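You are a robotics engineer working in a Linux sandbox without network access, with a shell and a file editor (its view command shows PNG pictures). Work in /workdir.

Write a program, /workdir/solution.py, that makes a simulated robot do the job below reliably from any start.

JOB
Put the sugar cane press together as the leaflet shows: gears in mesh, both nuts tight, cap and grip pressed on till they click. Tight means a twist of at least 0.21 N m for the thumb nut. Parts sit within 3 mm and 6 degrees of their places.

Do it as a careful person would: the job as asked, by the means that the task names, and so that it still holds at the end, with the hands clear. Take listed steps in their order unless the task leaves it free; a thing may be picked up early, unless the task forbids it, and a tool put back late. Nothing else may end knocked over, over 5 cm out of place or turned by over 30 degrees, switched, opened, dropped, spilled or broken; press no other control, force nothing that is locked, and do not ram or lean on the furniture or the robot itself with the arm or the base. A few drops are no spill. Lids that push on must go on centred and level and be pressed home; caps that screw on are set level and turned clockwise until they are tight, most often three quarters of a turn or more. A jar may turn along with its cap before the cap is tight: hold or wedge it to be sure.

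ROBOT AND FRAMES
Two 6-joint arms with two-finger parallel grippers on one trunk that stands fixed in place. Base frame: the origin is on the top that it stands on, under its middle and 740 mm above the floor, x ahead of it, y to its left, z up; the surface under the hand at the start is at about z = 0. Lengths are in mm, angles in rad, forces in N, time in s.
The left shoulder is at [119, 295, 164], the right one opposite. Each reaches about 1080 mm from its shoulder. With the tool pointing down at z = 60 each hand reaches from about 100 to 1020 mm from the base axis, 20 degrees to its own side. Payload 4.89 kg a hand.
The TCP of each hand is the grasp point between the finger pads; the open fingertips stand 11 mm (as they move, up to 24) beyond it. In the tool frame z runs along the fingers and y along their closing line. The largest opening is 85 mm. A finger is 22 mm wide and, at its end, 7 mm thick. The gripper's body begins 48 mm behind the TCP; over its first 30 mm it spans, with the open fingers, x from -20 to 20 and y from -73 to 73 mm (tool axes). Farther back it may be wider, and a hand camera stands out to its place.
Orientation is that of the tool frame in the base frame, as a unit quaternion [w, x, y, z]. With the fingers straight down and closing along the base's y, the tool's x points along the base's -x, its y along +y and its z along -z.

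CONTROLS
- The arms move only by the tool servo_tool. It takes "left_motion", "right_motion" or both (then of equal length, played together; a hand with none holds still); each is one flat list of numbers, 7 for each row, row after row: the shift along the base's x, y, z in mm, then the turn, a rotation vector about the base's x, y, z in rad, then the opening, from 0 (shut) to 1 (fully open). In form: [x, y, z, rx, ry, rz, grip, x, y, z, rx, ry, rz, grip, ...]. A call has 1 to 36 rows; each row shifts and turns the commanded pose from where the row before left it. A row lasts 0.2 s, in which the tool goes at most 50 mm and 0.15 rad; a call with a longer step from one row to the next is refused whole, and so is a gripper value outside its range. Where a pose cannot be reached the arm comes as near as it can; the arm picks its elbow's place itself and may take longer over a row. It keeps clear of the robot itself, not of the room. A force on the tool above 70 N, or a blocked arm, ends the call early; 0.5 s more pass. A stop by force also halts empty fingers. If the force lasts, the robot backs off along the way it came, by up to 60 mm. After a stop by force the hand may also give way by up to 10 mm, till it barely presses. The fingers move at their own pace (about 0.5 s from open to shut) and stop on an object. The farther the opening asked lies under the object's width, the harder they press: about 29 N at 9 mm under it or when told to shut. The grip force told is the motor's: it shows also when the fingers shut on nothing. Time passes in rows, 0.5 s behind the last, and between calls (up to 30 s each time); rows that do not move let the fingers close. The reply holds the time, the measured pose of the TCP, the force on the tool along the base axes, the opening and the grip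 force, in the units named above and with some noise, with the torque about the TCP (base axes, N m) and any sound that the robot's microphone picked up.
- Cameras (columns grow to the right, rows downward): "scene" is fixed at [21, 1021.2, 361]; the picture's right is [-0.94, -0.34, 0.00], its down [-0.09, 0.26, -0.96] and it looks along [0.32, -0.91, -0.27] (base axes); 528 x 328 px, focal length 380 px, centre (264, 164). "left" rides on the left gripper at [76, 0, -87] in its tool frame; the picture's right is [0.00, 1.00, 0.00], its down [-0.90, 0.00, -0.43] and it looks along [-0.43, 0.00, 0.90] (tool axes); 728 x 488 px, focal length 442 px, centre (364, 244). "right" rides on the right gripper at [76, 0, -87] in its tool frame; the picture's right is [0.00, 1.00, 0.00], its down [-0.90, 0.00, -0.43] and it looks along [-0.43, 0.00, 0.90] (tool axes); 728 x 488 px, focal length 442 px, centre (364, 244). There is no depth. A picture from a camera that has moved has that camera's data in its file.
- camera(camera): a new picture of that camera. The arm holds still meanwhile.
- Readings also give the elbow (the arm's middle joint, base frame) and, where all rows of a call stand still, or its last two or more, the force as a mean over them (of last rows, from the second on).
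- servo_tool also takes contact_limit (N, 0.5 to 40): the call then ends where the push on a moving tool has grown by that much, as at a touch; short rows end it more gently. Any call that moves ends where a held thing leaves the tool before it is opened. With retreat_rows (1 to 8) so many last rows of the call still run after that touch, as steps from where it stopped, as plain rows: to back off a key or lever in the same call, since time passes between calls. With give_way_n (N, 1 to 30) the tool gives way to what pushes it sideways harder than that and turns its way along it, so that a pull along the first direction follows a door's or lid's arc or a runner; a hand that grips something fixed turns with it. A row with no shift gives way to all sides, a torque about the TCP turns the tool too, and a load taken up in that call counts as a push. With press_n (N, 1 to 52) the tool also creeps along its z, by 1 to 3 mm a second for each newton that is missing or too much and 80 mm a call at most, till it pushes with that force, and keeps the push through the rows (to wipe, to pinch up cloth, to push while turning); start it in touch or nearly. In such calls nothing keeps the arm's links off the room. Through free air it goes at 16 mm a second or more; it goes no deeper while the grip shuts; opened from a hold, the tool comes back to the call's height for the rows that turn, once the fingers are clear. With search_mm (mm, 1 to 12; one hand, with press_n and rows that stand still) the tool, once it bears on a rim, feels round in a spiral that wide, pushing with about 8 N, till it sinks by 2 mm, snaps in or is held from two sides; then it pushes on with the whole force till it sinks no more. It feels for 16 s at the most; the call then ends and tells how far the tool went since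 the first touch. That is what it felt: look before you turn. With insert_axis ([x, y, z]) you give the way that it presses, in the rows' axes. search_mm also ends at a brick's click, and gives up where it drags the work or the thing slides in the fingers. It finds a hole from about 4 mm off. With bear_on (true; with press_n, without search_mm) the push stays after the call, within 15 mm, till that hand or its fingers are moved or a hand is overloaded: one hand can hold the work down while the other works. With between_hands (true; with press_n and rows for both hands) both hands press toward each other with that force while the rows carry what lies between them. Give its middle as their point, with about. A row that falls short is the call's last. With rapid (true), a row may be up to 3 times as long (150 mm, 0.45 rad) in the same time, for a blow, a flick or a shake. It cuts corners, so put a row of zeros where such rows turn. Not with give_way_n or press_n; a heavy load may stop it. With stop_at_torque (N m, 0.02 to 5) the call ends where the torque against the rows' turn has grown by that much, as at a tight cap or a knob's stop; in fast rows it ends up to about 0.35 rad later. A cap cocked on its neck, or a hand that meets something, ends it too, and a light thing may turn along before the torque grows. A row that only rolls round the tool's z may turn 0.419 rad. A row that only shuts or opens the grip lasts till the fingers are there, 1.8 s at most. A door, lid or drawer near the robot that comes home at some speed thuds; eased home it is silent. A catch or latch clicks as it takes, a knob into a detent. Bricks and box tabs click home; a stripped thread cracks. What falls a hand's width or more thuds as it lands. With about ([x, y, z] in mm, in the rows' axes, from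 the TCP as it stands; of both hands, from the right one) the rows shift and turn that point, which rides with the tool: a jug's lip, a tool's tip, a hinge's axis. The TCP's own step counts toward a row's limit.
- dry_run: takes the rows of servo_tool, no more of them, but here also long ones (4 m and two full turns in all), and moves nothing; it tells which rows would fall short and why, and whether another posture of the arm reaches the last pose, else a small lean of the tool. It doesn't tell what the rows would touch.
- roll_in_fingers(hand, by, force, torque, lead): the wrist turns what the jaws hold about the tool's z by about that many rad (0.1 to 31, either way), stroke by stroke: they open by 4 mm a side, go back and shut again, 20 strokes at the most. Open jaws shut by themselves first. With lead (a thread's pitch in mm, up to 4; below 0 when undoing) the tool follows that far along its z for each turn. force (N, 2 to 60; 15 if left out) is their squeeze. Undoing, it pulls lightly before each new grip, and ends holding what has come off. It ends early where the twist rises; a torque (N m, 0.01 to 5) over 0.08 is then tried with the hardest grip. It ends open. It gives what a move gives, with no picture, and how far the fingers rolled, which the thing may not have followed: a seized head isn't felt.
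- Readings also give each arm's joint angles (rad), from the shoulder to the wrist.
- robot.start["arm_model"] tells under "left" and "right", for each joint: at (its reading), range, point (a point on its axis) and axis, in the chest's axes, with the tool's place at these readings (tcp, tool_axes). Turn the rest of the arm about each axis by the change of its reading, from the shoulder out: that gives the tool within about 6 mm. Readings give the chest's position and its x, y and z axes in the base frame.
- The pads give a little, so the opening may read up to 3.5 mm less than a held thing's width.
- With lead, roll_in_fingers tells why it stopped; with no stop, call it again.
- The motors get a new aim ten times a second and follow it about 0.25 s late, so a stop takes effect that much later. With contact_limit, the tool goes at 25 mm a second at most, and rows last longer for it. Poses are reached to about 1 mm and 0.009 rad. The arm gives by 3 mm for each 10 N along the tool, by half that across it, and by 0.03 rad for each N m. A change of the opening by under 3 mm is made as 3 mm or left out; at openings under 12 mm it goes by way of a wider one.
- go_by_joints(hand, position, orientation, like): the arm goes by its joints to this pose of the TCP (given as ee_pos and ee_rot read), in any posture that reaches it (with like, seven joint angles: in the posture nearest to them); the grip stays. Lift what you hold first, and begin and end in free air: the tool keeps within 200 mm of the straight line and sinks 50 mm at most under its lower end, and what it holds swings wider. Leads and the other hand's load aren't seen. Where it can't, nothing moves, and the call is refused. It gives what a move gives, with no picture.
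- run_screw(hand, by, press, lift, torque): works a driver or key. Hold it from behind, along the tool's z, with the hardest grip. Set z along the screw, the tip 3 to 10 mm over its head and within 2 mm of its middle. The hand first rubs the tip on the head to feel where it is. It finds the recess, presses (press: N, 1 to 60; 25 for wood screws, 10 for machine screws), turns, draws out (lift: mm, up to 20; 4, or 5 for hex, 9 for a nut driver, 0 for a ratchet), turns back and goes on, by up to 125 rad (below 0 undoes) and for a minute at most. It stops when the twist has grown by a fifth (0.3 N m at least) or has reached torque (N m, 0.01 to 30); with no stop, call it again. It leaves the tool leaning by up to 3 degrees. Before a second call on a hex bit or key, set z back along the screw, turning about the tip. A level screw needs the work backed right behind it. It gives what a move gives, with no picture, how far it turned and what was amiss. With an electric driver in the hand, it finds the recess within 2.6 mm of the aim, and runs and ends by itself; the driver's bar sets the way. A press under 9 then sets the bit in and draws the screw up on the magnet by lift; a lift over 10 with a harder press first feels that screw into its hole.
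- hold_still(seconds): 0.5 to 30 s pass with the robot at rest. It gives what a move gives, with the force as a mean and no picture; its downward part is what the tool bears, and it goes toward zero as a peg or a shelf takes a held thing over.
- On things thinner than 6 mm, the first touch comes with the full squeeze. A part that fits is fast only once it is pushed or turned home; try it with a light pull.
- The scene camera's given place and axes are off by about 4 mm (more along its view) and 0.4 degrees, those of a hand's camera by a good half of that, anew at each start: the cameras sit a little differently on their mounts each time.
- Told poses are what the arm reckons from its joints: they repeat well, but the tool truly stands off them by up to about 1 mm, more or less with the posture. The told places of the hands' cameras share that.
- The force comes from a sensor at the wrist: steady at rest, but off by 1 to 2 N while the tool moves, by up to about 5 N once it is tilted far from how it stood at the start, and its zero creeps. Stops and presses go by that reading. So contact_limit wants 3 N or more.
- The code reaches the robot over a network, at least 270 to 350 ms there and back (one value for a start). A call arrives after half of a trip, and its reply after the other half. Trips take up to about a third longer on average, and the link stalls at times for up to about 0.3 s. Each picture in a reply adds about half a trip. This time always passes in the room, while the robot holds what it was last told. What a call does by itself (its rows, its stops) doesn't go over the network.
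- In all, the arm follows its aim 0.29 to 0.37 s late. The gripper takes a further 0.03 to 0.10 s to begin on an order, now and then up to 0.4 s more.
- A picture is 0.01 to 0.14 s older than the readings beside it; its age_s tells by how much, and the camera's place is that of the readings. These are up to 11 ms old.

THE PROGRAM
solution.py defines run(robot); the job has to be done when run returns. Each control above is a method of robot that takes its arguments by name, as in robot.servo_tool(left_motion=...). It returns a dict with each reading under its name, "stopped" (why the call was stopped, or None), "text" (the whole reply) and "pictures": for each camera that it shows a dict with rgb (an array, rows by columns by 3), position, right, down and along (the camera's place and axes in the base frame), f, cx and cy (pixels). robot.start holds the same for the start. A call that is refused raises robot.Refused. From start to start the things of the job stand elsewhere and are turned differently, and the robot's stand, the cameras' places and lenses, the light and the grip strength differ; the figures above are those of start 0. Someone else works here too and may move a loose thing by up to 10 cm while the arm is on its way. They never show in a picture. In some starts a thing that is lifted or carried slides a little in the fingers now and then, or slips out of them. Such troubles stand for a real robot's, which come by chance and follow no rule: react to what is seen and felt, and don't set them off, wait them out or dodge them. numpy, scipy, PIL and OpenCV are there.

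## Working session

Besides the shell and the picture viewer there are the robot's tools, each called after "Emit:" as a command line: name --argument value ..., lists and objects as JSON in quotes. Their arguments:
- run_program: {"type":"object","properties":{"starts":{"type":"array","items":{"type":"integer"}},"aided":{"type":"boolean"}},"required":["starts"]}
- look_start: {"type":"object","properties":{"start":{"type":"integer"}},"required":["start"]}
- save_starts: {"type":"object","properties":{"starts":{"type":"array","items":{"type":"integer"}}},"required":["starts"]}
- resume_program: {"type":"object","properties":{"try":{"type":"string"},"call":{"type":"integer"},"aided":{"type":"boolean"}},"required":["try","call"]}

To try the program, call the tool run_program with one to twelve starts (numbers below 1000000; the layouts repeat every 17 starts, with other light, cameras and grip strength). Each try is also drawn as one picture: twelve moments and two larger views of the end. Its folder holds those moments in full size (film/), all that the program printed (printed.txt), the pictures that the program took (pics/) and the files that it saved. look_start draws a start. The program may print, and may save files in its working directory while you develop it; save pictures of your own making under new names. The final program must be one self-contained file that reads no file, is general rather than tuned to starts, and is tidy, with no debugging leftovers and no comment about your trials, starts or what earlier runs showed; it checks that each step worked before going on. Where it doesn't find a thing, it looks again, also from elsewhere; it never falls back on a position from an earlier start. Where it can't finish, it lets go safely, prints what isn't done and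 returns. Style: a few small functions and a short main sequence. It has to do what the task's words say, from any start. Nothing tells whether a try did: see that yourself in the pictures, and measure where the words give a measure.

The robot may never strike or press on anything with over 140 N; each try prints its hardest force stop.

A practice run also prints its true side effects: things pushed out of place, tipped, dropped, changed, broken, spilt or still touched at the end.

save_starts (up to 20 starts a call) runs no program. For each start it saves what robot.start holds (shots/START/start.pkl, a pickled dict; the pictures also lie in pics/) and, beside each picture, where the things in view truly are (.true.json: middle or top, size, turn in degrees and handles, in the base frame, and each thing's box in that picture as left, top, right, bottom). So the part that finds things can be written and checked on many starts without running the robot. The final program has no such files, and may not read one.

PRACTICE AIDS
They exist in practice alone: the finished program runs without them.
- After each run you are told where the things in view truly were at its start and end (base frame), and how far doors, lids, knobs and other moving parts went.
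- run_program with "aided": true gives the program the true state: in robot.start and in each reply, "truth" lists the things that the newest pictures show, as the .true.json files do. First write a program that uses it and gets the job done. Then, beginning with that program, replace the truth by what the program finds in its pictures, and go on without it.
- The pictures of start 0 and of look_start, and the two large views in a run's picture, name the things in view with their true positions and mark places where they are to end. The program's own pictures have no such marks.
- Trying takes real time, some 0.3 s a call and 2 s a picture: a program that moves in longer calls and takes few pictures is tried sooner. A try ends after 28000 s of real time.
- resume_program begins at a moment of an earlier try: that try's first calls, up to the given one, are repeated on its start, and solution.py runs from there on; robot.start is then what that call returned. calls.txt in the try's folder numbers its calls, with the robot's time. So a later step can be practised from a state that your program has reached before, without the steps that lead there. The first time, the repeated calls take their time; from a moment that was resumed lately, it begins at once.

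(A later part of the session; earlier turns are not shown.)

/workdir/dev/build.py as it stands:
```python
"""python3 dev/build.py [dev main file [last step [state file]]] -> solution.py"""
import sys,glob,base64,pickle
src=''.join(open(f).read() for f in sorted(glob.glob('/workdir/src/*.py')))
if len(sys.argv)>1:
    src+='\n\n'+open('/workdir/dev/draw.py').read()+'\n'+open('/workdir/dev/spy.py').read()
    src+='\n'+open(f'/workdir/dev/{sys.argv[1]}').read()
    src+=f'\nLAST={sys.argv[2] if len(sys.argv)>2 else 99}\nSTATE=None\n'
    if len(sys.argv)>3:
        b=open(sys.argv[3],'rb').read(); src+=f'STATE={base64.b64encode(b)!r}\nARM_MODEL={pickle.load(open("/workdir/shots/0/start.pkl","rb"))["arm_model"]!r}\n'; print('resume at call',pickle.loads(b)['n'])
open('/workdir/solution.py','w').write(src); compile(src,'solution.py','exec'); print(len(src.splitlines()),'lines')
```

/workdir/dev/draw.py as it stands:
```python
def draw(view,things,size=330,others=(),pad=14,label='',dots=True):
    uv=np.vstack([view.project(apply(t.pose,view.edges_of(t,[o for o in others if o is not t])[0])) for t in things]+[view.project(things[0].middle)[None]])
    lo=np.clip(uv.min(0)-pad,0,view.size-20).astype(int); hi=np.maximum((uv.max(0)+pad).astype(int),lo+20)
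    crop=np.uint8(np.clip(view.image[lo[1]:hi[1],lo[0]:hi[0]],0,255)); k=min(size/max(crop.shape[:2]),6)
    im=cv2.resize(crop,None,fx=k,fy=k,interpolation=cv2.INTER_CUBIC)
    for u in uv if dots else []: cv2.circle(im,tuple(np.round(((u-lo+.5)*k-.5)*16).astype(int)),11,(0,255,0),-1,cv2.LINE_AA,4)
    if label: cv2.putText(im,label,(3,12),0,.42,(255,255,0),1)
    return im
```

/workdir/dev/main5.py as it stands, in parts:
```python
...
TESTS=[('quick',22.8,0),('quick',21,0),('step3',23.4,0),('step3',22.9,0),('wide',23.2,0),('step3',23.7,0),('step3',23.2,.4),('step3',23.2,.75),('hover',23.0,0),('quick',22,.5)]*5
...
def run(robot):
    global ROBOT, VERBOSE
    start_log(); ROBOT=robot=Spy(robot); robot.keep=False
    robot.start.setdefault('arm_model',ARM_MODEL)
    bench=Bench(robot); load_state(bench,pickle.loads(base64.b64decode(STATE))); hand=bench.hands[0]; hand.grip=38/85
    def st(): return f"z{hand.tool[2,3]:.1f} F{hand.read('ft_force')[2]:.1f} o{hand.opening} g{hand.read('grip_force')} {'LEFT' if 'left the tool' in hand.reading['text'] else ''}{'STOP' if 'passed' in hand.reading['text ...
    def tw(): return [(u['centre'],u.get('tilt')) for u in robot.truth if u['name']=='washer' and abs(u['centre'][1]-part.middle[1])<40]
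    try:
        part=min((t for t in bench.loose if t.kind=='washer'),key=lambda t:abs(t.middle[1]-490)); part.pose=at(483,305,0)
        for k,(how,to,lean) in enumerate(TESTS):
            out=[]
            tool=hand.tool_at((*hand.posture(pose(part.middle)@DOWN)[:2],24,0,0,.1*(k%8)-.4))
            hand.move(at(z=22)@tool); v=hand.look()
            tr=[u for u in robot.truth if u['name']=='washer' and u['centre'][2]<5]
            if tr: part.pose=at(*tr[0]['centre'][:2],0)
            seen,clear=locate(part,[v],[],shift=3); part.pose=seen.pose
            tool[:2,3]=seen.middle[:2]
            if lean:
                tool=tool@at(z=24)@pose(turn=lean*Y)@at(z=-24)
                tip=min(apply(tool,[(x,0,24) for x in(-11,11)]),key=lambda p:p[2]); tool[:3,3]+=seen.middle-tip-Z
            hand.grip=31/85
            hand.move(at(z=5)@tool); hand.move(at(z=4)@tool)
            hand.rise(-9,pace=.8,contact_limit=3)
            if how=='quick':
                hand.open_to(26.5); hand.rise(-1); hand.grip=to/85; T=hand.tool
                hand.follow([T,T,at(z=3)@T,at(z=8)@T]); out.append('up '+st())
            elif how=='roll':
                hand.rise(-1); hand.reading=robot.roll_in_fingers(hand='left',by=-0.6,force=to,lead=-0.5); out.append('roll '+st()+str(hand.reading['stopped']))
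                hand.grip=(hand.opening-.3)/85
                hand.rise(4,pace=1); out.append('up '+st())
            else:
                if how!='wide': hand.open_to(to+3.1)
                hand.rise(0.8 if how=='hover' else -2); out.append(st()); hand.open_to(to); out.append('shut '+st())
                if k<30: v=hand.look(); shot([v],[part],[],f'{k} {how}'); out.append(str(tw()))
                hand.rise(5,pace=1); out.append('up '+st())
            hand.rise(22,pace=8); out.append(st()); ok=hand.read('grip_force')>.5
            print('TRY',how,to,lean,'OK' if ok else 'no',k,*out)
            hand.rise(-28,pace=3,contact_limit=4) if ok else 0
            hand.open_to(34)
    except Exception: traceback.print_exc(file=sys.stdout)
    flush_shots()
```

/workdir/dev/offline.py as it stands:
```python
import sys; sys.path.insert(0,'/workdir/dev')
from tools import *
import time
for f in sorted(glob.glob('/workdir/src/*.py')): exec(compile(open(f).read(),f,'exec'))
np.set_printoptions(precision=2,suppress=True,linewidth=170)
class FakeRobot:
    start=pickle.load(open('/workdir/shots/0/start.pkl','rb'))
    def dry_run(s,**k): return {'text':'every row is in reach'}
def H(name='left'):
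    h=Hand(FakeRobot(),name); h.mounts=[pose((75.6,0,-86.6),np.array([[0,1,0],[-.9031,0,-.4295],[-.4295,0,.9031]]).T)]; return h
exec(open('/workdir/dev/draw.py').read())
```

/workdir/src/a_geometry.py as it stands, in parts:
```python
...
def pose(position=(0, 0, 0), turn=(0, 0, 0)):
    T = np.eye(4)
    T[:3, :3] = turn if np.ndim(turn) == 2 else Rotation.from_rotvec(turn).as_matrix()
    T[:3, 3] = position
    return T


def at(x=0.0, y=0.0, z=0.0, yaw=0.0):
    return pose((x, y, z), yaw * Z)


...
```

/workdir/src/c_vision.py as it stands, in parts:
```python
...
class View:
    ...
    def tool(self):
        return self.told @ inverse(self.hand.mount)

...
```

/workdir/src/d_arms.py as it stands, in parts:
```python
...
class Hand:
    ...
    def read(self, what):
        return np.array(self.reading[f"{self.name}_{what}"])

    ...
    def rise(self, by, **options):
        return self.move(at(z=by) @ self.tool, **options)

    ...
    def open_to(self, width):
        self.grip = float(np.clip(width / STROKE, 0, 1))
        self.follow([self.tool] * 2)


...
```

```bash
cd /workdir; grep -E "^TRY|Error|Trace" runs/030_start8/log.txt | sort -k2,2 -k3,3nr -k4,4n | cut -c5-210
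```

```text
hover 23.0 0 no 12 z23.3 F0.9 o26.4 g0.1 | shut z23.9 F0.7 o23.6 g0.5 | [([480.0, 304.0, 1.0], 0)] up z28.5 F-0.6 o23.2 g0.0 | z50.2 F-0.8 o23.2 g0.1 |
hover 23.0 0 no 29 z23.4 F1.1 o26.0 g0.0 | shut z23.8 F1.5 o23.2 g0.1 | [([473.0, 299.0, 1.0], 0)] up z28.8 F-0.2 o23.2 g0.1 | z50.2 F-0.4 o23.2 g0.0 |
hover 23.0 0 no 31 z23.5 F0.8 o26.0 g0.2 | shut z24.0 F1.8 o23.2 g0.3 | up z28.8 F-0.2 o23.2 g0.0 | z50.6 F0.0 o23.2 g0.1 |
hover 23.0 0 no 41 z23.5 F0.8 o26.0 g0.0 | shut z23.8 F1.7 o23.2 g0.0 | up z28.6 F0.0 o22.8 g0.0 | z50.6 F0.0 o22.8 g0.1 |
hover 23.0 0 no 47 z23.5 F0.4 o26.0 g0.3 | shut z24.5 F1.9 o22.8 g0.3 | up z28.9 F-0.2 o22.8 g0.1 | z50.4 F-0.4 o22.8 g0.1 |
quick 22.8 0 no 15 up z30.3 F-0.5 o23.6 g0.1 | z52.1 F-0.8 o23.6 g0.1 |
quick 22.8 0 no 20 up z30.0 F-0.1 o22.8 g0.1 | z51.9 F-0.2 o22.8 g0.1 |
quick 22.8 0 no 21 up z29.7 F-0.2 o23.6 g0.1 | z51.8 F-1.1 o23.6 g0.0 |
quick 22.8 0 no 26 up z29.7 F-0.2 o22.4 g0.0 | z51.6 F0.0 o22.4 g0.0 |
quick 22.8 0 no 45 up z30.0 F-0.2 o23.6 g0.0 LEFT| z51.7 F-0.3 o23.6 g0.0 |
quick 22 0.5 OK 13 up z32.4 F-0.9 o22.8 g2.1 | z54.5 F-1.7 o22.8 g2.1 |
quick 22 0.5 no 2 up z27.0 F-0.4 o22.0 g0.1 LEFT| z48.8 F-0.6 o22.0 g0.0 |
quick 22 0.5 no 43 up z32.5 F-1.1 o22.0 g0.1 | z54.5 F-0.2 o22.0 g0.0 |
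quick 22 0.5 no 8 up z32.1 F-0.9 o22.0 g0.0 LEFT| z54.2 F-0.9 o22.0 g0.1 |
quick 22 0.5 no 9 up z32.5 F-0.9 o22.0 g0.0 | z54.8 F-1.0 o22.0 g0.0 |
quick 21 0 no 11 up z30.3 F-0.6 o21.2 g0.0 | z52.0 F-0.5 o21.2 g0.1 |
quick 21 0 no 25 up z29.8 F0.2 o21.2 g0.0 | z51.8 F0.1 o21.2 g0.0 |
quick 21 0 no 27 up z30.2 F0.3 o20.8 g0.1 | z51.8 F-0.5 o20.8 g0.1 |
quick 21 0 no 28 up z29.7 F-0.4 o20.8 g0.1 | z51.7 F-0.3 o21.2 g0.0 |
quick 21 0 no 39 up z29.4 F0.5 o20.8 g0.0 | z52.1 F-0.4 o20.8 g0.0 |
step3 23.7 0 no 3 z23.3 F5.7 o26.8 g0.4 | shut z24.6 F9.0 o22.4 g1.1 | [([480.0, 306.0, 1.0], 0)] up z25.8 F-0.1 o22.0 g0.1 | z47.2 F-0.4 o22.0 g0.0 |
step3 23.7 0 no 34 z23.4 F6.2 o26.8 g0.0 | shut z25.3 F13.2 o20.4 g1.9 | up z25.7 F0.8 o20.0 g0.1 | z47.8 F0.3 o23.6 g0.0 |
step3 23.7 0 no 36 z23.5 F6.5 o26.4 g0.2 | shut z25.2 F3.2 o23.6 g0.0 LEFT| up z29.4 F0.9 o23.6 g0.1 | z51.6 F0.0 o23.6 g0.0 |
step3 23.7 0 no 48 z23.3 F6.4 o27.2 g0.2 | shut z24.8 F10.7 o22.4 g0.3 | up z26.2 F0.7 o22.0 g0.1 | z47.8 F-0.4 o22.0 g0.0 |
step3 23.7 0 no 5 z23.3 F5.8 o27.2 g0.6 | shut z23.6 F5.3 o23.2 g1.8 | [([480.0, 307.0, 1.0], 0)] up z25.9 F-0.2 o22.4 g0.1 | z47.9 F-0.8 o22.4 g0.1 |
step3 23.4 0 no 22 z23.3 F6.1 o26.8 g0.2 | shut z25.1 F10.3 o24.4 g0.7 | [([474.0, 297.0, 1.0], 0)] up z25.5 F0.2 o23.6 g0.0 | z47.5 F-0.3 o23.6 g0.1 |
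step3 23.4 0 no 33 z23.5 F6.4 o26.4 g0.1 | shut z25.6 F12.1 o19.2 g1.3 | up z25.8 F0.9 o19.2 g0.2 | z48.0 F-0.2 o23.2 g0.0 |
step3 23.4 0 no 38 z23.1 F6.4 o26.8 g0.1 | shut z23.7 F7.6 o22.4 g2.5 | up z25.4 F0.7 o21.6 g0.0 | z47.6 F0.1 o21.6 g0.1 |
step3 23.4 0 no 44 z23.3 F5.8 o27.2 g0.0 | shut z23.6 F8.1 o23.6 g0.3 | up z25.9 F0.3 o23.2 g0.0 | z47.4 F0.4 o23.2 g0.0 |
step3 23.4 0 no 7 z23.1 F6.3 o26.8 g0.4 | shut z24.6 F10.0 o22.4 g1.2 | [([480.0, 306.0, 1.0], 0)] up z26.0 F0.3 o22.0 g0.0 | z47.3 F-0.8 o22.0 g0.1 |
step3 23.2 0.4 OK 14 z25.8 F6.3 o26.4 g1.0 | shut z26.0 F7.0 o22.8 g4.4 | [([480.0, 305.0, 1.0], 0)] up z28.2 F-0.7 o22.8 g3.6 | z50.4 F-1.5 o22.8 g4.0 |
step3 23.2 0.4 OK 23 z25.6 F5.2 o26.8 g0.0 | shut z26.2 F6.0 o22.8 g2.9 | [([474.0, 296.0, 1.0], 0)] up z28.5 F-1.4 o22.8 g3.2 | z49.6 F-1.0 o22.8 g3.3 |
step3 23.2 0.4 OK 4 z25.9 F6.1 o26.0 g0.0 | shut z26.1 F5.7 o22.8 g4.6 | [([481.0, 306.0, 1.0], 0)] up z28.5 F-0.5 o22.8 g4.5 | z50.2 F-1.2 o22.8 g4.3 |
step3 23.2 0.4 no 32 z25.7 F5.9 o26.0 g0.1 | shut z25.9 F6.6 o23.2 g0.2 | up z28.3 F0.2 o23.2 g0.0 | z50.4 F-0.8 o23.2 g0.1 |
step3 23.2 0.4 no 42 z25.7 F6.5 o26.0 g0.2 | shut z25.8 F7.2 o23.2 g4.8 | up z28.0 F-0.3 o24.0 g0.0 LEFT| z49.9 F-0.5 o24.0 g0.0 |
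step3 23.2 0.75 OK 16 z24.6 F6.5 o26.8 g0.4 | shut z24.7 F6.8 o22.8 g3.4 | [([479.0, 303.0, 1.0], 0)] up z27.3 F-1.4 o22.8 g3.0 | z49.4 F-1.4 o22.8 g3.1 |
step3 23.2 0.75 OK 37 z24.6 F6.9 o26.8 g0.0 | shut z24.8 F7.1 o22.8 g4.0 | up z27.2 F-0.4 o22.8 g3.3 | z49.3 F-0.8 o22.8 g4.0 |
step3 23.2 0.75 no 18 z24.4 F6.1 o26.8 g0.0 | shut z24.6 F6.5 o22.8 g3.4 | [([478.0, 304.0, 1.0], 0)] up z27.3 F-0.9 o21.6 g0.0 LEFT| z49.0 F-1.4 o21.6 g0.1 |
step3 23.2 0.75 no 19 z24.5 F5.3 o26.4 g0.0 | shut z24.7 F5.5 o23.2 g5.0 | [([476.0, 305.0, 1.0], 0)] up z26.6 F-0.8 o21.6 g0.0 LEFT| z48.7 F-1.3 o21.6 g0.0 |
step3 23.2 0.75 no 35 z24.3 F6.2 o27.2 g1.0 | shut z24.6 F6.9 o22.0 g1.7 | up z27.1 F-0.8 o24.4 g0.1 | z49.1 F-0.8 o24.4 g0.1 |
step3 22.9 0 OK 1 z23.4 F5.6 o26.4 g0.6 | shut z23.6 F6.3 o23.6 g1.4 | [([481.0, 307.0, 1.0], 0)] up z26.0 F0.2 o24.0 g1.6 | z48.1 F-0.6 o24.0 g1.5 |
step3 22.9 0 OK 49 z23.6 F5.8 o26.0 g0.4 | shut z23.7 F6.5 o24.0 g1.4 | up z25.9 F0.0 o24.0 g1.1 | z48.0 F-0.9 o24.0 g2.0 |
step3 22.9 0 no 17 z23.4 F6.2 o25.6 g0.1 | shut z25.0 F10.2 o21.6 g4.2 | [([478.0, 303.0, 2.0], 4)] up z25.5 F-0.3 o23.6 g0.0 LEFT| z47.4 F-0.4 o23.6 g0.2 |
step3 22.9 0 no 40 z23.3 F6.2 o26.0 g0.6 | shut z24.4 F9.1 o22.0 g4.4 | up z25.9 F0.4 o24.0 g0.0 LEFT| z48.1 F-0.2 o24.0 g0.1 |
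step3 22.9 0 no 46 z23.4 F6.2 o26.0 g0.3 | shut z25.0 F10.8 o21.2 g0.6 | up z25.3 F0.8 o20.8 g0.1 | z48.0 F-0.4 o24.0 g0.1 |
wide 23.2 0 OK 10 z23.0 F5.8 o31.2 g0.6 | shut z23.6 F7.0 o23.6 g1.0 | [([480.0, 305.0, 1.0], 1)] up z25.7 F-0.1 o24.0 g2.0 | z48.0 F-0.5 o24.0 g1.6 |
wide 23.2 0 no 0 z23.1 F6.0 o31.2 g0.6 | shut z25.1 F10.8 o21.6 g5.6 | [([483.0, 306.0, 2.0], 5)] up z25.7 F1.1 o20.0 g0.2 | z40.6 F-0.4 o23.2 g0.1 LEFT|
wide 23.2 0 no 24 z23.0 F6.2 o31.6 g0.0 | shut z23.7 F9.1 o23.6 g0.1 | [([472.0, 298.0, 1.0], 0)] up z25.6 F0.2 o23.6 g0.0 | z47.2 F0.0 o23.6 g0.1 |
wide 23.2 0 no 30 z23.0 F6.2 o31.2 g0.3 | shut z23.6 F7.7 o23.2 g0.3 | up z25.7 F0.1 o23.2 g0.1 | z47.9 F0.0 o23.2 g0.1 |
wide 23.2 0 no 6 z22.9 F6.3 o31.2 g0.7 | shut z24.7 F9.6 o23.2 g0.3 | [([480.0, 307.0, 1.0], 0)] up z26.0 F-0.1 o22.8 g0.1 | z47.5 F0.0 o22.8 g0.1 |
```

View /workdir/runs/030_start8/shots0.png

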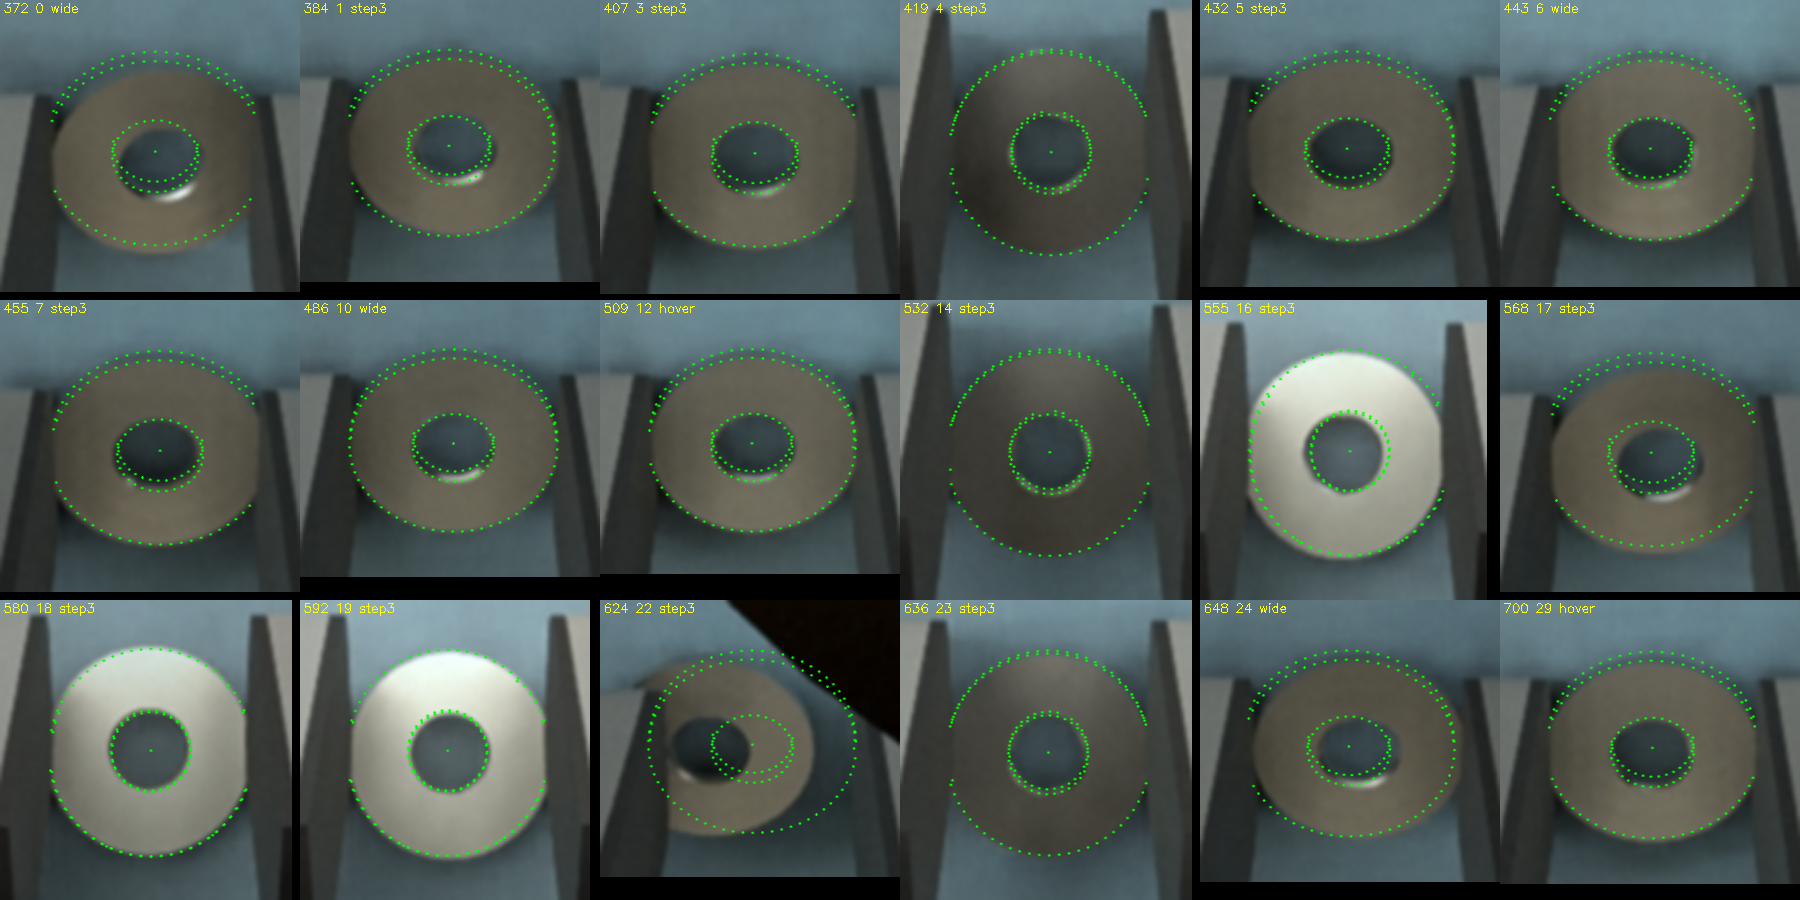

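```bash
cd /workdir; python3 - <<'EOF'
s=open('dev/main5.py').read()
import re
s=re.sub(r"TESTS=.*\n","TESTS=[(off,to,lean) for off in (0.5,) for to in (23.3,22.6,21) for lean in (.17,.35,-.35,.55)]*5\n",s,1)
s=s.replace("for k,(how,to,lean) in enumerate(TESTS):","for k,(off,to,lean) in enumerate(TESTS):\n            how='step3'")
s=s.replace("for x in(-11,11)]),key=lambda p:p[2]); tool[:3,3]+=seen.middle-tip-Z","for x in(off-11,11-off)]),key=lambda p:p[2]); tool[:3,3]+=seen.middle-tip-Z")
s=s.replace("tool=tool@at(z=24)@pose(turn=lean*Y)@at(z=-24)","tool=tool@at(z=24)@pose(turn=lean*Y)@at(z=-24)")
s=s.replace("hand.open_to(to+3.1)","hand.open_to(max(to+3.1,26))").replace("if k<30:","if 0:")
s=s.replace("hand.rise(-28,pace=3,contact_limit=4) if ok else 0","ok and (hand.rise(100),hand.rise(-100),print('   after carry',st()),hand.rise(-28,pace=3,contact_limit=4))")
open('dev/main5.py','w').write(s)
EOF
python3 dev/build.py main5.py 99 runs/027_start8/state2.pkl
```

```text
resume at call 364
1786 lines<stdin>:3: DeprecationWarning: 'count' is passed as positional argument
```

Emit:
resume_program --try "027_start8" --call 465 --aided true

```text
start 8: the program ran to its end; ended at 2113 s after 693 calls; force stops 0; side effects: none; picture: runs/031_start8/film.png
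truly, at the start (base frame, mm): side roller middle [299.0, 398.0, 58.0], turned -20.0 degrees; drive roller middle [580.0, 201.0, 23.0], turned -159.0 degrees; side roller middle [527.0, 103.0, 58.0], turned 149.0 degrees; spacer tube middle [395.0, 381.0, 52.0], turned -83.0 degrees; spacer tube middle [402.0, 321.0, 52.0], turned -83.0 degrees; top plate middle [577.0, -332.0, 5.0], turned -87.0 degrees; bronze bushing middle [457.0, 32.0, 7.0], turned -164.0 degrees; gear wheel middle [288.0, 204.0, 7.0], turned 107.0 degrees; bronze bushing middle [342.0, -240.0, 7.0], turned -52.0 degrees; bronze bushing middle [312.0, 53.0, 7.0], turned 84.0 degrees; gear wheel middle [282.0, 290.0, 7.0], turned 94.0 degrees; press crank middle [413.0, -342.0, 20.0], turned -97.0 degrees; thumb nut middle [219.0, 89.0, 7.0], turned -92.0 degrees; thumb nut middle [354.0, -180.0, 7.0], turned -49.0 degrees; crank grip middle [188.0, -363.0, 13.0], turned -83.0 degrees; shaft cap middle [276.0, -294.0, 8.0], turned -146.0 degrees
truly, at the end (base frame, mm): juice pan middle [110.0, -181.0, 8.0], turned -68.0 degrees; drive roller middle [580.0, 201.0, 23.0], turned -159.0 degrees; side roller middle [527.0, 103.0, 58.0], turned 149.0 degrees; spacer tube middle [383.0, 385.0, 52.0], turned -89.0 degrees; spacer tube middle [387.0, 325.0, 52.0], turned -86.0 degrees; top plate middle [577.0, -332.0, 5.0], turned -87.0 degrees; bronze bushing middle [457.0, 32.0, 7.0], turned -164.0 degrees; bronze bushing middle [342.0, -240.0, 7.0], turned -52.0 degrees; gear wheel middle [93.0, 194.0, 7.0], turned 6.0 degrees; press crank middle [413.0, -342.0, 20.0], turned -97.0 degrees; crank grip middle [514.0, -110.0, 31.0], turned -1.0 degrees; shaft cap middle [276.0, -294.0, 8.0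], turned -146.0 degrees; parts board middle [381.0, 410.0, 13.0], turned -87.0 degrees; roller holder middle [532.0, 399.0, 10.0], turned -67.0 degrees; leaflet middle [714.0, 50.0, 133.0], turned -90.0 degrees
```

```bash
cd /workdir; grep -E "^TRY|Error|Trace" runs/031_start8/log.txt | sort -k4,4n -k3,3nr | cut -c11-210 | sed 's/^\([^|]*[0-9]\) z[0-9.]* F[^|]*|/\1/'; grep "after carry" runs/031_start8/log.txt | awk '{printf "%s ", $6}'
```

```text
23.3 -0.35 OK 44 shut z25.9 F7.8 o22.8 g2.5 | up z27.7 F0.4 o22.8 g1.9 | z49.7 F-0.4 o22.8 g2.7 |
23.3 -0.35 no 11 shut z25.9 F8.8 o23.2 g3.6 | up z28.3 F0.1 o24.4 g0.2 | z50.1 F-0.1 o24.4 g0.1 |
23.3 -0.35 no 28 shut z25.9 F7.7 o23.2 g4.9 | up z28.1 F0.8 o24.4 g0.1 | z50.0 F0.3 o24.4 g0.0 |
23.3 -0.35 no 29 shut z25.9 F7.6 o23.6 g5.6 | up z28.3 F0.7 o24.4 g0.1 LEFT| z50.2 F0.0 o24.4 g0.0 |
23.3 -0.35 no 47 shut z26.2 F8.3 o23.6 g5.5 | up z28.1 F0.4 o21.6 g0.0 LEFT| z49.9 F0.5 o21.6 g0.0 |
22.6 -0.35 OK 9 shut z26.0 F7.6 o22.8 g7.3 | up z28.1 F0.7 o22.8 g6.5 | z50.1 F0.1 o22.8 g6.6 |
22.6 -0.35 no 16 shut z26.0 F7.0 o22.8 g4.8 | up z27.9 F-0.2 o21.2 g0.1 LEFT| z50.1 F-0.3 o21.2 g0.0 |
22.6 -0.35 no 50 shut z26.0 F7.3 o20.8 g0.1 | up z27.9 F0.1 o20.8 g0.1 | z50.1 F0.0 o24.0 g0.1 |
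22.6 -0.35 no 58 shut z26.2 F6.7 o22.8 g0.3 | up z28.6 F-0.1 o22.4 g0.1 | z50.0 F-0.6 o22.4 g0.1 |
22.6 -0.35 no 6 shut z25.9 F6.9 o23.6 g7.2 | up z28.4 F0.6 o21.2 g0.0 LEFT| z50.3 F-0.2 o21.2 g0.1 |
21 -0.35 OK 26 shut z26.0 F9.4 o22.8 g18.6 | up z28.6 F0.6 o22.8 g18.5 | z50.2 F-0.3 o22.8 g39.7 |
21 -0.35 OK 36 shut z26.2 F10.5 o22.8 g39.5 | up z28.3 F0.6 o22.8 g39.3 | z50.1 F0.5 o22.8 g39.5 |
21 -0.35 no 18 shut z27.1 F10.0 o20.8 g8.0 | up z28.0 F1.2 o18.4 g0.2 | z43.2 F-0.1 o21.2 g0.0 LEFT|
21 -0.35 no 37 shut z27.0 F11.9 o20.8 g7.0 | up z28.1 F2.4 o18.4 g0.0 | z43.1 F0.1 o21.2 g0.0 LEFT|
21 -0.35 no 52 shut z26.0 F10.0 o21.6 g1.0 | up z28.6 F0.5 o21.6 g0.0 | z50.3 F-0.2 o21.6 g0.2 |
23.3 0.17 no 19 shut z25.3 F6.3 o22.8 g4.4 | up z27.5 F-0.6 o24.4 g0.1 LEFT| z49.5 F-1.2 o24.4 g0.1 |
23.3 0.17 no 22 shut z25.1 F6.9 o23.2 g4.2 | up z27.1 F-0.5 o22.0 g0.1 | z49.6 F-0.4 o22.0 g0.0 |
23.3 0.17 no 25 shut z25.3 F8.0 o22.4 g3.4 | up z27.4 F-0.2 o24.0 g0.1 LEFT| z49.1 F-0.8 o24.0 g0.0 |
23.3 0.17 no 27 shut z25.1 F7.0 o22.4 g3.6 | up z27.5 F0.0 o24.0 g0.0 LEFT| z49.2 F-0.1 o24.0 g0.1 |
23.3 0.17 no 8 shut z25.4 F7.3 o22.8 g4.1 | up z27.6 F-0.6 o24.4 g0.0 LEFT| z49.6 F-1.1 o24.4 g0.1 |
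22.6 0.17 OK 15 shut z25.0 F8.1 o22.8 g5.5 | up z27.3 F-1.2 o22.8 g6.0 | z49.4 F-1.0 o22.8 g6.2 |
22.6 0.17 no 35 shut z30.9 F6.7 o23.2 g0.2 | up z33.7 F0.6 o22.8 g0.0 | z55.8 F0.0 o22.8 g0.0 |
22.6 0.17 no 40 shut z30.5 F6.1 o22.8 g0.1 | up z33.1 F-0.1 o22.8 g0.1 | z55.0 F-0.1 o22.8 g0.1 |
22.6 0.17 no 42 shut z30.3 F6.3 o22.8 g0.5 | up z32.8 F-0.1 o22.8 g0.1 | z55.0 F-0.3 o22.8 g0.2 |
22.6 0.17 no 48 shut z30.0 F6.2 o22.8 g0.5 | up z32.8 F-0.7 o22.8 g0.0 | z54.3 F-0.2 o22.8 g0.0 |
21 0.17 no 14 shut z26.9 F2.2 o20.4 g0.0 LEFT| up z30.9 F-0.5 o20.4 g0.1 | z53.0 F-0.6 o20.4 g0.1 |
21 0.17 no 32 shut z31.1 F7.8 o20.8 g0.9 | up z32.9 F0.3 o20.4 g0.0 | z55.5 F0.1 o20.4 g0.0 |
21 0.17 no 38 shut z29.8 F6.8 o21.6 g0.4 | up z32.0 F0.2 o21.6 g0.1 | z54.5 F-0.2 o21.6 g0.0 |
21 0.17 no 55 shut z30.6 F6.2 o20.8 g0.2 | up z33.0 F-0.7 o20.8 g0.1 | z54.7 F-0.6 o20.8 g0.1 |
21 0.17 no 7 shut z26.3 F9.0 o20.8 g6.7 | up z27.4 F0.0 o22.0 g0.1 | z49.0 F-0.8 o22.0 g0.1 |
23.3 0.35 no 0 shut z25.9 F7.1 o23.2 g5.3 | up z27.9 F0.0 o24.0 g0.1 | z50.1 F-0.9 o24.0 g0.0 |
23.3 0.35 no 31 shut z30.5 F6.7 o23.6 g0.2 | up z33.1 F0.0 o23.6 g0.0 | z55.3 F-0.5 o23.6 g0.1 |
23.3 0.35 no 39 shut z27.4 F6.2 o23.6 g0.1 | up z30.6 F-0.8 o23.6 g0.0 | z52.1 F0.0 o23.6 g0.1 |
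23.3 0.35 no 43 shut z28.8 F5.5 o24.0 g0.7 | up z31.9 F-0.6 o23.6 g0.2 | z53.9 F-0.6 o23.6 g0.0 |
23.3 0.35 no 46 shut z27.6 F6.2 o23.6 g0.7 | up z30.3 F-0.8 o23.6 g0.0 | z52.3 F-0.7 o23.6 g0.0 |
22.6 0.35 no 13 shut z26.3 F7.9 o22.4 g4.6 | up z28.5 F-0.5 o24.0 g0.0 | z50.2 F-1.2 o24.0 g0.2 |
22.6 0.35 no 2 shut z25.9 F6.1 o23.6 g6.6 | up z28.2 F0.1 o21.2 g0.1 LEFT| z49.9 F-0.8 o21.2 g0.0 |
22.6 0.35 no 33 shut z29.6 F6.0 o22.8 g0.0 | up z32.3 F0.2 o22.8 g0.1 | z54.6 F-0.7 o22.8 g0.1 |
22.6 0.35 no 53 shut z27.0 F5.8 o22.8 g0.8 | up z29.7 F-0.7 o22.8 g0.0 | z51.3 F-1.8 o22.8 g0.0 |
22.6 0.35 no 56 shut z29.8 F5.0 o22.8 g0.2 | up z33.4 F-0.6 o22.8 g0.1 | z55.2 F-1.1 o22.8 g0.2 |
21 0.35 OK 23 shut z25.9 F8.3 o22.8 g39.2 | up z28.6 F-0.2 o22.8 g39.2 | z50.0 F-1.2 o22.8 g39.1 |
21 0.35 OK 3 shut z26.0 F0.7 o22.8 g4.2 LEFT| up z30.5 F-0.6 o22.8 g18.0 | z52.5 F-0.7 o22.8 g18.0 |
21 0.35 no 20 shut z27.2 F9.6 o20.4 g5.0 | up z27.9 F-0.3 o18.4 g0.2 | z44.7 F-0.6 o21.6 g0.1 LEFT|
21 0.35 no 34 shut z29.0 F6.5 o20.8 g0.4 | up z31.8 F0.5 o20.8 g0.1 | z53.7 F-0.3 o20.8 g0.0 |
21 0.35 no 5 shut z27.3 F9.8 o20.0 g3.4 | up z28.7 F-0.5 o22.0 g0.2 | z50.1 F-0.8 o22.0 g0.1 |
23.3 0.55 OK 45 shut z25.9 F6.9 o22.8 g4.7 | up z27.8 F-0.7 o22.8 g4.2 | z50.1 F-0.7 o22.8 g4.1 |
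23.3 0.55 no 12 shut z25.8 F7.0 o22.8 g3.5 | up z27.7 F-0.8 o21.6 g0.1 LEFT| z49.6 F-1.4 o21.6 g0.2 |
23.3 0.55 no 4 shut z25.7 F6.3 o22.8 g3.5 | up z28.1 F-0.7 o21.6 g0.1 | z50.0 F-1.2 o21.6 g0.0 |
23.3 0.55 no 41 shut z25.9 F7.0 o21.6 g4.9 | up z28.1 F-0.4 o23.6 g0.5 LEFT| z50.1 F-0.8 o23.6 g0.0 |
23.3 0.55 no 57 shut z26.5 F1.6 o24.0 g1.5 | up z29.9 F-1.1 o23.6 g0.0 | z52.3 F-1.8 o23.6 g0.0 |
22.6 0.55 OK 10 shut z25.8 F6.9 o22.8 g4.5 | up z27.9 F-0.7 o22.8 g5.0 | z50.2 F-1.0 o22.8 g4.8 |
22.6 0.55 OK 59 shut z25.8 F9.0 o22.8 g5.8 | up z28.5 F-1.4 o22.8 g5.7 | z50.1 F-1.5 o22.8 g6.0 |
22.6 0.55 no 1 shut z25.9 F7.1 o23.2 g5.3 | up z27.9 F-0.9 o21.2 g0.1 LEFT| z49.4 F-1.4 o21.2 g0.0 |
22.6 0.55 no 21 shut z26.1 F6.4 o21.6 g2.8 | up z27.9 F-0.7 o23.6 g0.0 | z50.2 F-1.4 o23.6 g0.0 |
22.6 0.55 no 49 shut z25.8 F6.2 o22.4 g3.5 | up z28.2 F-0.9 o23.6 g0.1 | z49.8 F-1.2 o23.6 g0.0 |
21 0.55 OK 17 shut z25.9 F6.2 o22.8 g15.8 | up z28.3 F-1.0 o22.8 g38.9 | z49.9 F-0.9 o22.8 g39.3 |
21 0.55 no 24 shut z26.9 F9.3 o20.4 g8.4 | up z28.0 F-0.2 o18.0 g0.0 | z46.3 F-0.7 o20.8 g0.1 LEFT|
21 0.55 no 30 shut z25.9 F9.6 o21.2 g0.1 | up z28.1 F-0.4 o21.2 g0.1 | z50.3 F-0.9 o21.2 g0.1 |
21 0.55 no 51 shut z25.9 F9.8 o20.8 g0.0 | up z28.0 F-0.5 o20.8 g0.1 | z50.1 F-1.4 o20.8 g0.1 |
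21 0.55 no 54 shut z27.0 F1.4 o21.6 g0.1 LEFT| up z31.0 F-1.5 o21.6 g0.0 | z53.3 F-1.4 o21.6 g0.0 |
g0.0 g6.4 g4.8 g5.6 g39.9 g0.0 g39.6 g39.3 g2.1 g4.1 g5.5 
```

```bash
cd /workdir; cat dev/h1.py; cat dev/g1.py; grep -h "examine cap" runs/0{19,24,26,27}_start*/log.txt | cut -c1-150; grep -h "stock cap" runs/0{24,26,27}_start*/log.txt | cut -c1-120 | awk '{print $NF, $0}' | grep -v "tilt 0.0" | head
```

```text
exec(open('/workdir/dev/offline.py').read())
def views_of(run,state):
    P=pickle.load(open(f'/workdir/runs/{run}/pics.pkl','rb')); st=pickle.load(open(f'/workdir/runs/{run}/{state}.pkl','rb'))
    hs={n:Hand(FakeRobot(),n) for n in('left','right')}
    for h,(c,m,b,g) in zip(hs.values(),st['hands']): h.correction,h.mounts,h.base=c,[m],b
    files=sorted((f for f in glob.glob(f'/workdir/runs/{run}/pics/*.png') if '/000_' not in f),key=lambda f:int(f.split('/')[-1].split('_')[0]))[-len(P):]
    class Lazy:
        ns=[p.get('n') for p in P]
        def __len__(s): return len(P)
        def call(s,n): return s[s.ns.index(n)]
        def upto(s,n,k=2): i=max(j for j,m in enumerate(s.ns) if m<=n); return s[i-k+1:i+1]
        def __getitem__(s,i):
            if isinstance(i,slice): return [s[j] for j in range(len(P))[i]]
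            p=P[i]; h=hs[p['hand']]; h.reading=p['reading']; pic=dict(p['pic'])
            if 'rgb' not in pic: pic['rgb']=np.array(Image.open(files[i]).convert('RGB'))
            v=View(pic,h); v.truth=p['truth']; v.n=p.get('n'); return v
    return hs,Lazy(),st
if __name__=='__main__':
    hs,V,st=views_of('015_start1','state12'); ims=[]
    for i,v in enumerate(V):
        for x in AXES:
            top=apply(v.hand.base,(x,0,150 if x else 158)); d=np.linalg.norm(v.camera[:3,3]-top); uv=v.project(top)
            if d<175 and v.shows(uv,40) and v.open_ground[v.cells(uv)]:
                u=uv.astype(int); im=cv2.resize(np.uint8(v.image[u[1]-40:u[1]+40,u[0]-40:u[0]+40]),None,fx=3.75,fy=3.75,interpolation=cv2.INTER_CUBIC); cv2.putText(im,f'{i} {x} d{d:.0f}',(3,12),0,.45,(255,255,0)); ims.append(im)
    ims+= [ims[0]*0]*(-len(ims)%6)
    Image.fromarray(np.vstack([np.hstack(ims[i:i+6]) for i in range(0,len(ims),6)])).save('/workdir/pics/m.png')
def bench_at(run,state):
    st=pickle.load(open(f'/workdir/runs/{run}/{state}.pkl','rb')); b=Bench(FakeRobot())
    for g in('fixed','built','loose'): setattr(b,g,[Thing(*t) for t in st[g]])
    for h,(c,m,bs,g) in zip(b.hands,st['hands']):
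        h.correction,h.mounts,h.base=c,[m],bs
        h.reading=dict(h.reading); h.reading[h.name+'_ee_pos']=[500,430*h.side,410]
    b.use=lambda h:None
    return b,st
import sys; ARGS=sys.argv[1:]
__name__='x'; exec(open('/workdir/dev/h1.py').read())
def crop(v,p,half=50,size=300,label=''):
    d=np.linalg.norm(v.camera[:3,3]-p); r=int(half*v.focal/d); u=v.project(p).astype(int)
    im=np.pad(np.uint8(v.image),((r,r),(r,r),(0,0)))[u[1]:u[1]+2*r,u[0]:u[0]+2*r]
    im=cv2.resize(im,(size,size),interpolation=cv2.INTER_CUBIC); cv2.putText(im,label,(3,12),0,.45,(255,255,0)); return im
def sheet(ims,cols=6,name='m'):
    ims=ims+[ims[0]*0]*(-len(ims)%cols)
    Image.fromarray(np.vstack([np.hstack(ims[i:i+cols]) for i in range(0,len(ims),cols)])).save(f'/workdir/pics/{name}.png')
if ARGS==['a']:
  ims=[]
  for run,n,p in(('024_start15',1118,(210,-266,13)),('024_start10',978,(540,-380,13)),('024_start10',897,(641,-199,13))):
    hs,V,st=views_of(run,'state19'); p=np.array(p)
    for v in V.upto(n,2): ims.append(crop(v,p,label=f'{run} {v.n}'))
    far=best_views(V.upto(n+70,20) if n!=897 else V[:24],p)
    for v in far: ims.append(crop(v,p,label=f'{run} {v.n}'))
    ims+=[ims[0]*0]*(-len(ims)%6)
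  sheet(ims)
def topview(b,x0,x1,y0,y1,s=3,extra=(),name='m1'):
    im=np.full((int((x1-x0)*s),int((y1-y0)*s),3),255,np.uint8)
    for t in list(b.things)+list(extra):
        P=t.skin; P=P[(P[:,2]<200)]
        for p in P:
            c=int(255*min(1,p[2]/150)); cv2.circle(im,(int((y1-p[1])*s),int((x1-p[0])*s)),1,(c,0,255-c),-1)
        cv2.putText(im,t.kind,(int((y1-t.middle[1])*s),int((x1-t.middle[0])*s)),0,.5,(0,120,0))
    Image.fromarray(im).save(f'/workdir/pics/{name}.png')
  #869 examine cap mid [237.53 158.59   8.  ] yaw 0.0 tilt 0.0 moved [-1.01 -0.49  0.  ] 0deg clear 0.60 
  #1454 examine cap mid [231.3  -51.49   8.  ] yaw 0.0 tilt 0.0 moved [ 0.24 -0.34  0.  ] 0deg clear 0.62 
  #1095 examine cap mid [214.24 -77.92   8.  ] yaw 0.0 tilt 0.0 moved [0.53 0.88 0.  ] 0deg clear 0.63 
  #1273 examine cap mid [ 561.83 -240.39    8.  ] yaw 0.0 tilt 0.0 moved [0.14 0.76 0.  ] 0deg clear 0.64 
  #1096 examine cap mid [146.57 -71.05   8.  ] yaw 0.0 tilt 0.0 moved [0.13 1.01 0.  ] 0deg clear 0.63 
  #836 examine cap mid [194.74 -41.57   8.  ] yaw 0.0 tilt 0.0 moved [-1.    0.29  0.  ] 0deg clear 0.68 
  #863 examine cap mid [410.47 -94.98   8.  ] yaw 60.0 tilt 0.0 moved [0.47 0.02 0.  ] 0deg clear 0.59 
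  #1305 examine cap mid [237.35 158.33   8.  ] yaw 0.0 tilt 0.0 moved [-0.31 -0.39  0.  ] 0deg clear 0.57 
  #884 examine cap mid [566.21  30.56   8.  ] yaw 0.0 tilt 0.0 moved [-1.1  -0.32  0.  ] 0deg clear 0.53 
  #1026 examine cap mid [146.54 -70.85   8.  ] yaw 0.0 tilt 0.0 moved [0.36 1.36 0.  ] 0deg clear 0.59 
  #1062 examine cap mid [225.85 -14.84   8.  ] yaw 0.0 tilt 0.0 moved [ 0.2  -0.22  0.  ] 0deg clear 0.69 
  #2801 examine cap mid [168.76 -31.48   8.  ] yaw 0.0 tilt 0.0 moved [-0.54  0.19  0.  ] 0deg clear 0.57 
  #957 examine cap mid [ 522.78 -200.46    8.  ] yaw 0.0 tilt 0.0 moved [-0.04  0.33  0.  ] 0deg clear 0.61 
  #1005 examine cap mid [ 374.92 -359.77    8.  ] yaw 0.0 tilt 0.0 moved [ 0.73 -0.36  0.  ] 0deg clear 0.60 
  #1269 examine cap mid [ 276.58 -294.25    8.  ] yaw 0.0 tilt 0.0 moved [0.37 0.11 0.  ] 0deg clear 0.64 
  #1296 examine cap mid [ 484.06 -275.71    8.  ] yaw 0.0 tilt 0.0 moved [-0.94 -0.71  0.  ] 0deg clear 0.62 
  #238 examine cap mid [ 561.56 -240.4     8.  ] yaw 0.0 tilt 0.0 moved [ 0.44 -0.13  0.  ] 0deg clear 0.68 
  #261 examine cap mid [ 524.54 -309.29   11.04] yaw 120.6 tilt 101.2 moved [  9.54 -19.29   0.77] 12deg clear 0.35 
  #867 examine cap mid [462.59  28.65   8.  ] yaw 0.0 tilt 0.0 moved [-1.54  0.21  0.  ] 0deg clear 0.71 
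  #896 examine cap mid [228.61  36.62   8.  ] yaw -90.0 tilt 180.0 moved [-1.39  1.62  0.  ] 180deg clear 0.54 
  #907 examine cap mid [228.35  36.12   8.  ] yaw 90.0 tilt 0.0 moved [-0.26 -0.51  0.  ] 180deg clear 0.58 
  #926 examine cap mid [228.22  35.89   8.  ] yaw 90.0 tilt 0.0 moved [-0.13 -0.23  0.  ] 0deg clear 0.56 
  #809 examine cap mid [ 253.83 -170.83    8.  ] yaw 180.0 tilt 180.0 moved [-1.24 -0.09  0.  ] 180deg clear 0.53 
  #820 examine cap mid [ 254.99 -170.67    8.  ] yaw 0.0 tilt 0.0 moved [1.16 0.17 0.  ] 180deg clear 0.55 
  #839 examine cap mid [ 254.91 -170.7     8.  ] yaw 0.0 tilt 0.0 moved [-0.08 -0.03  0.  ] 0deg clear 0.53 
  #1171 examine cap mid [ 100.88 -188.65    8.  ] yaw 0.0 tilt 0.0 moved [-0.2   0.13  0.  ] 0deg clear 0.64 
  #1204 examine cap mid [229.86  -5.36   8.  ] yaw 0.0 tilt 0.0 moved [-0.14 -0.36  0.  ] 0deg clear 0.70 
  #795 examine cap mid [475.8  -29.25   8.  ] yaw 0.0 tilt 0.0 moved [-0.41 -0.12  0.  ] 0deg clear 0.73 
  #103 examine cap mid [194.31 -42.2    8.  ] yaw 0.0 tilt 0.0 moved [-1.6  -0.61  0.  ] 0deg clear 0.65 
  #182 examine cap mid [ 546.64 -290.66    8.  ] yaw 0.0 tilt 0.0 moved [-1.85 -4.01  0.  ] 0deg clear 0.42 
  #265 examine cap mid [ 544.04 -291.35   10.27] yaw -88.0 tilt 90.0 moved [0.08 0.08 0.  ] 1deg clear 0.62 
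  #290 examine cap mid [ 559.96 -481.91    8.  ] yaw 90.0 tilt 0.0 moved [-0.04  3.09  0.  ] 0deg clear 0.63 
21s   #171 take_stock cap 16 views 21s
27s   #254 take_stock cap 20 views 27s
```

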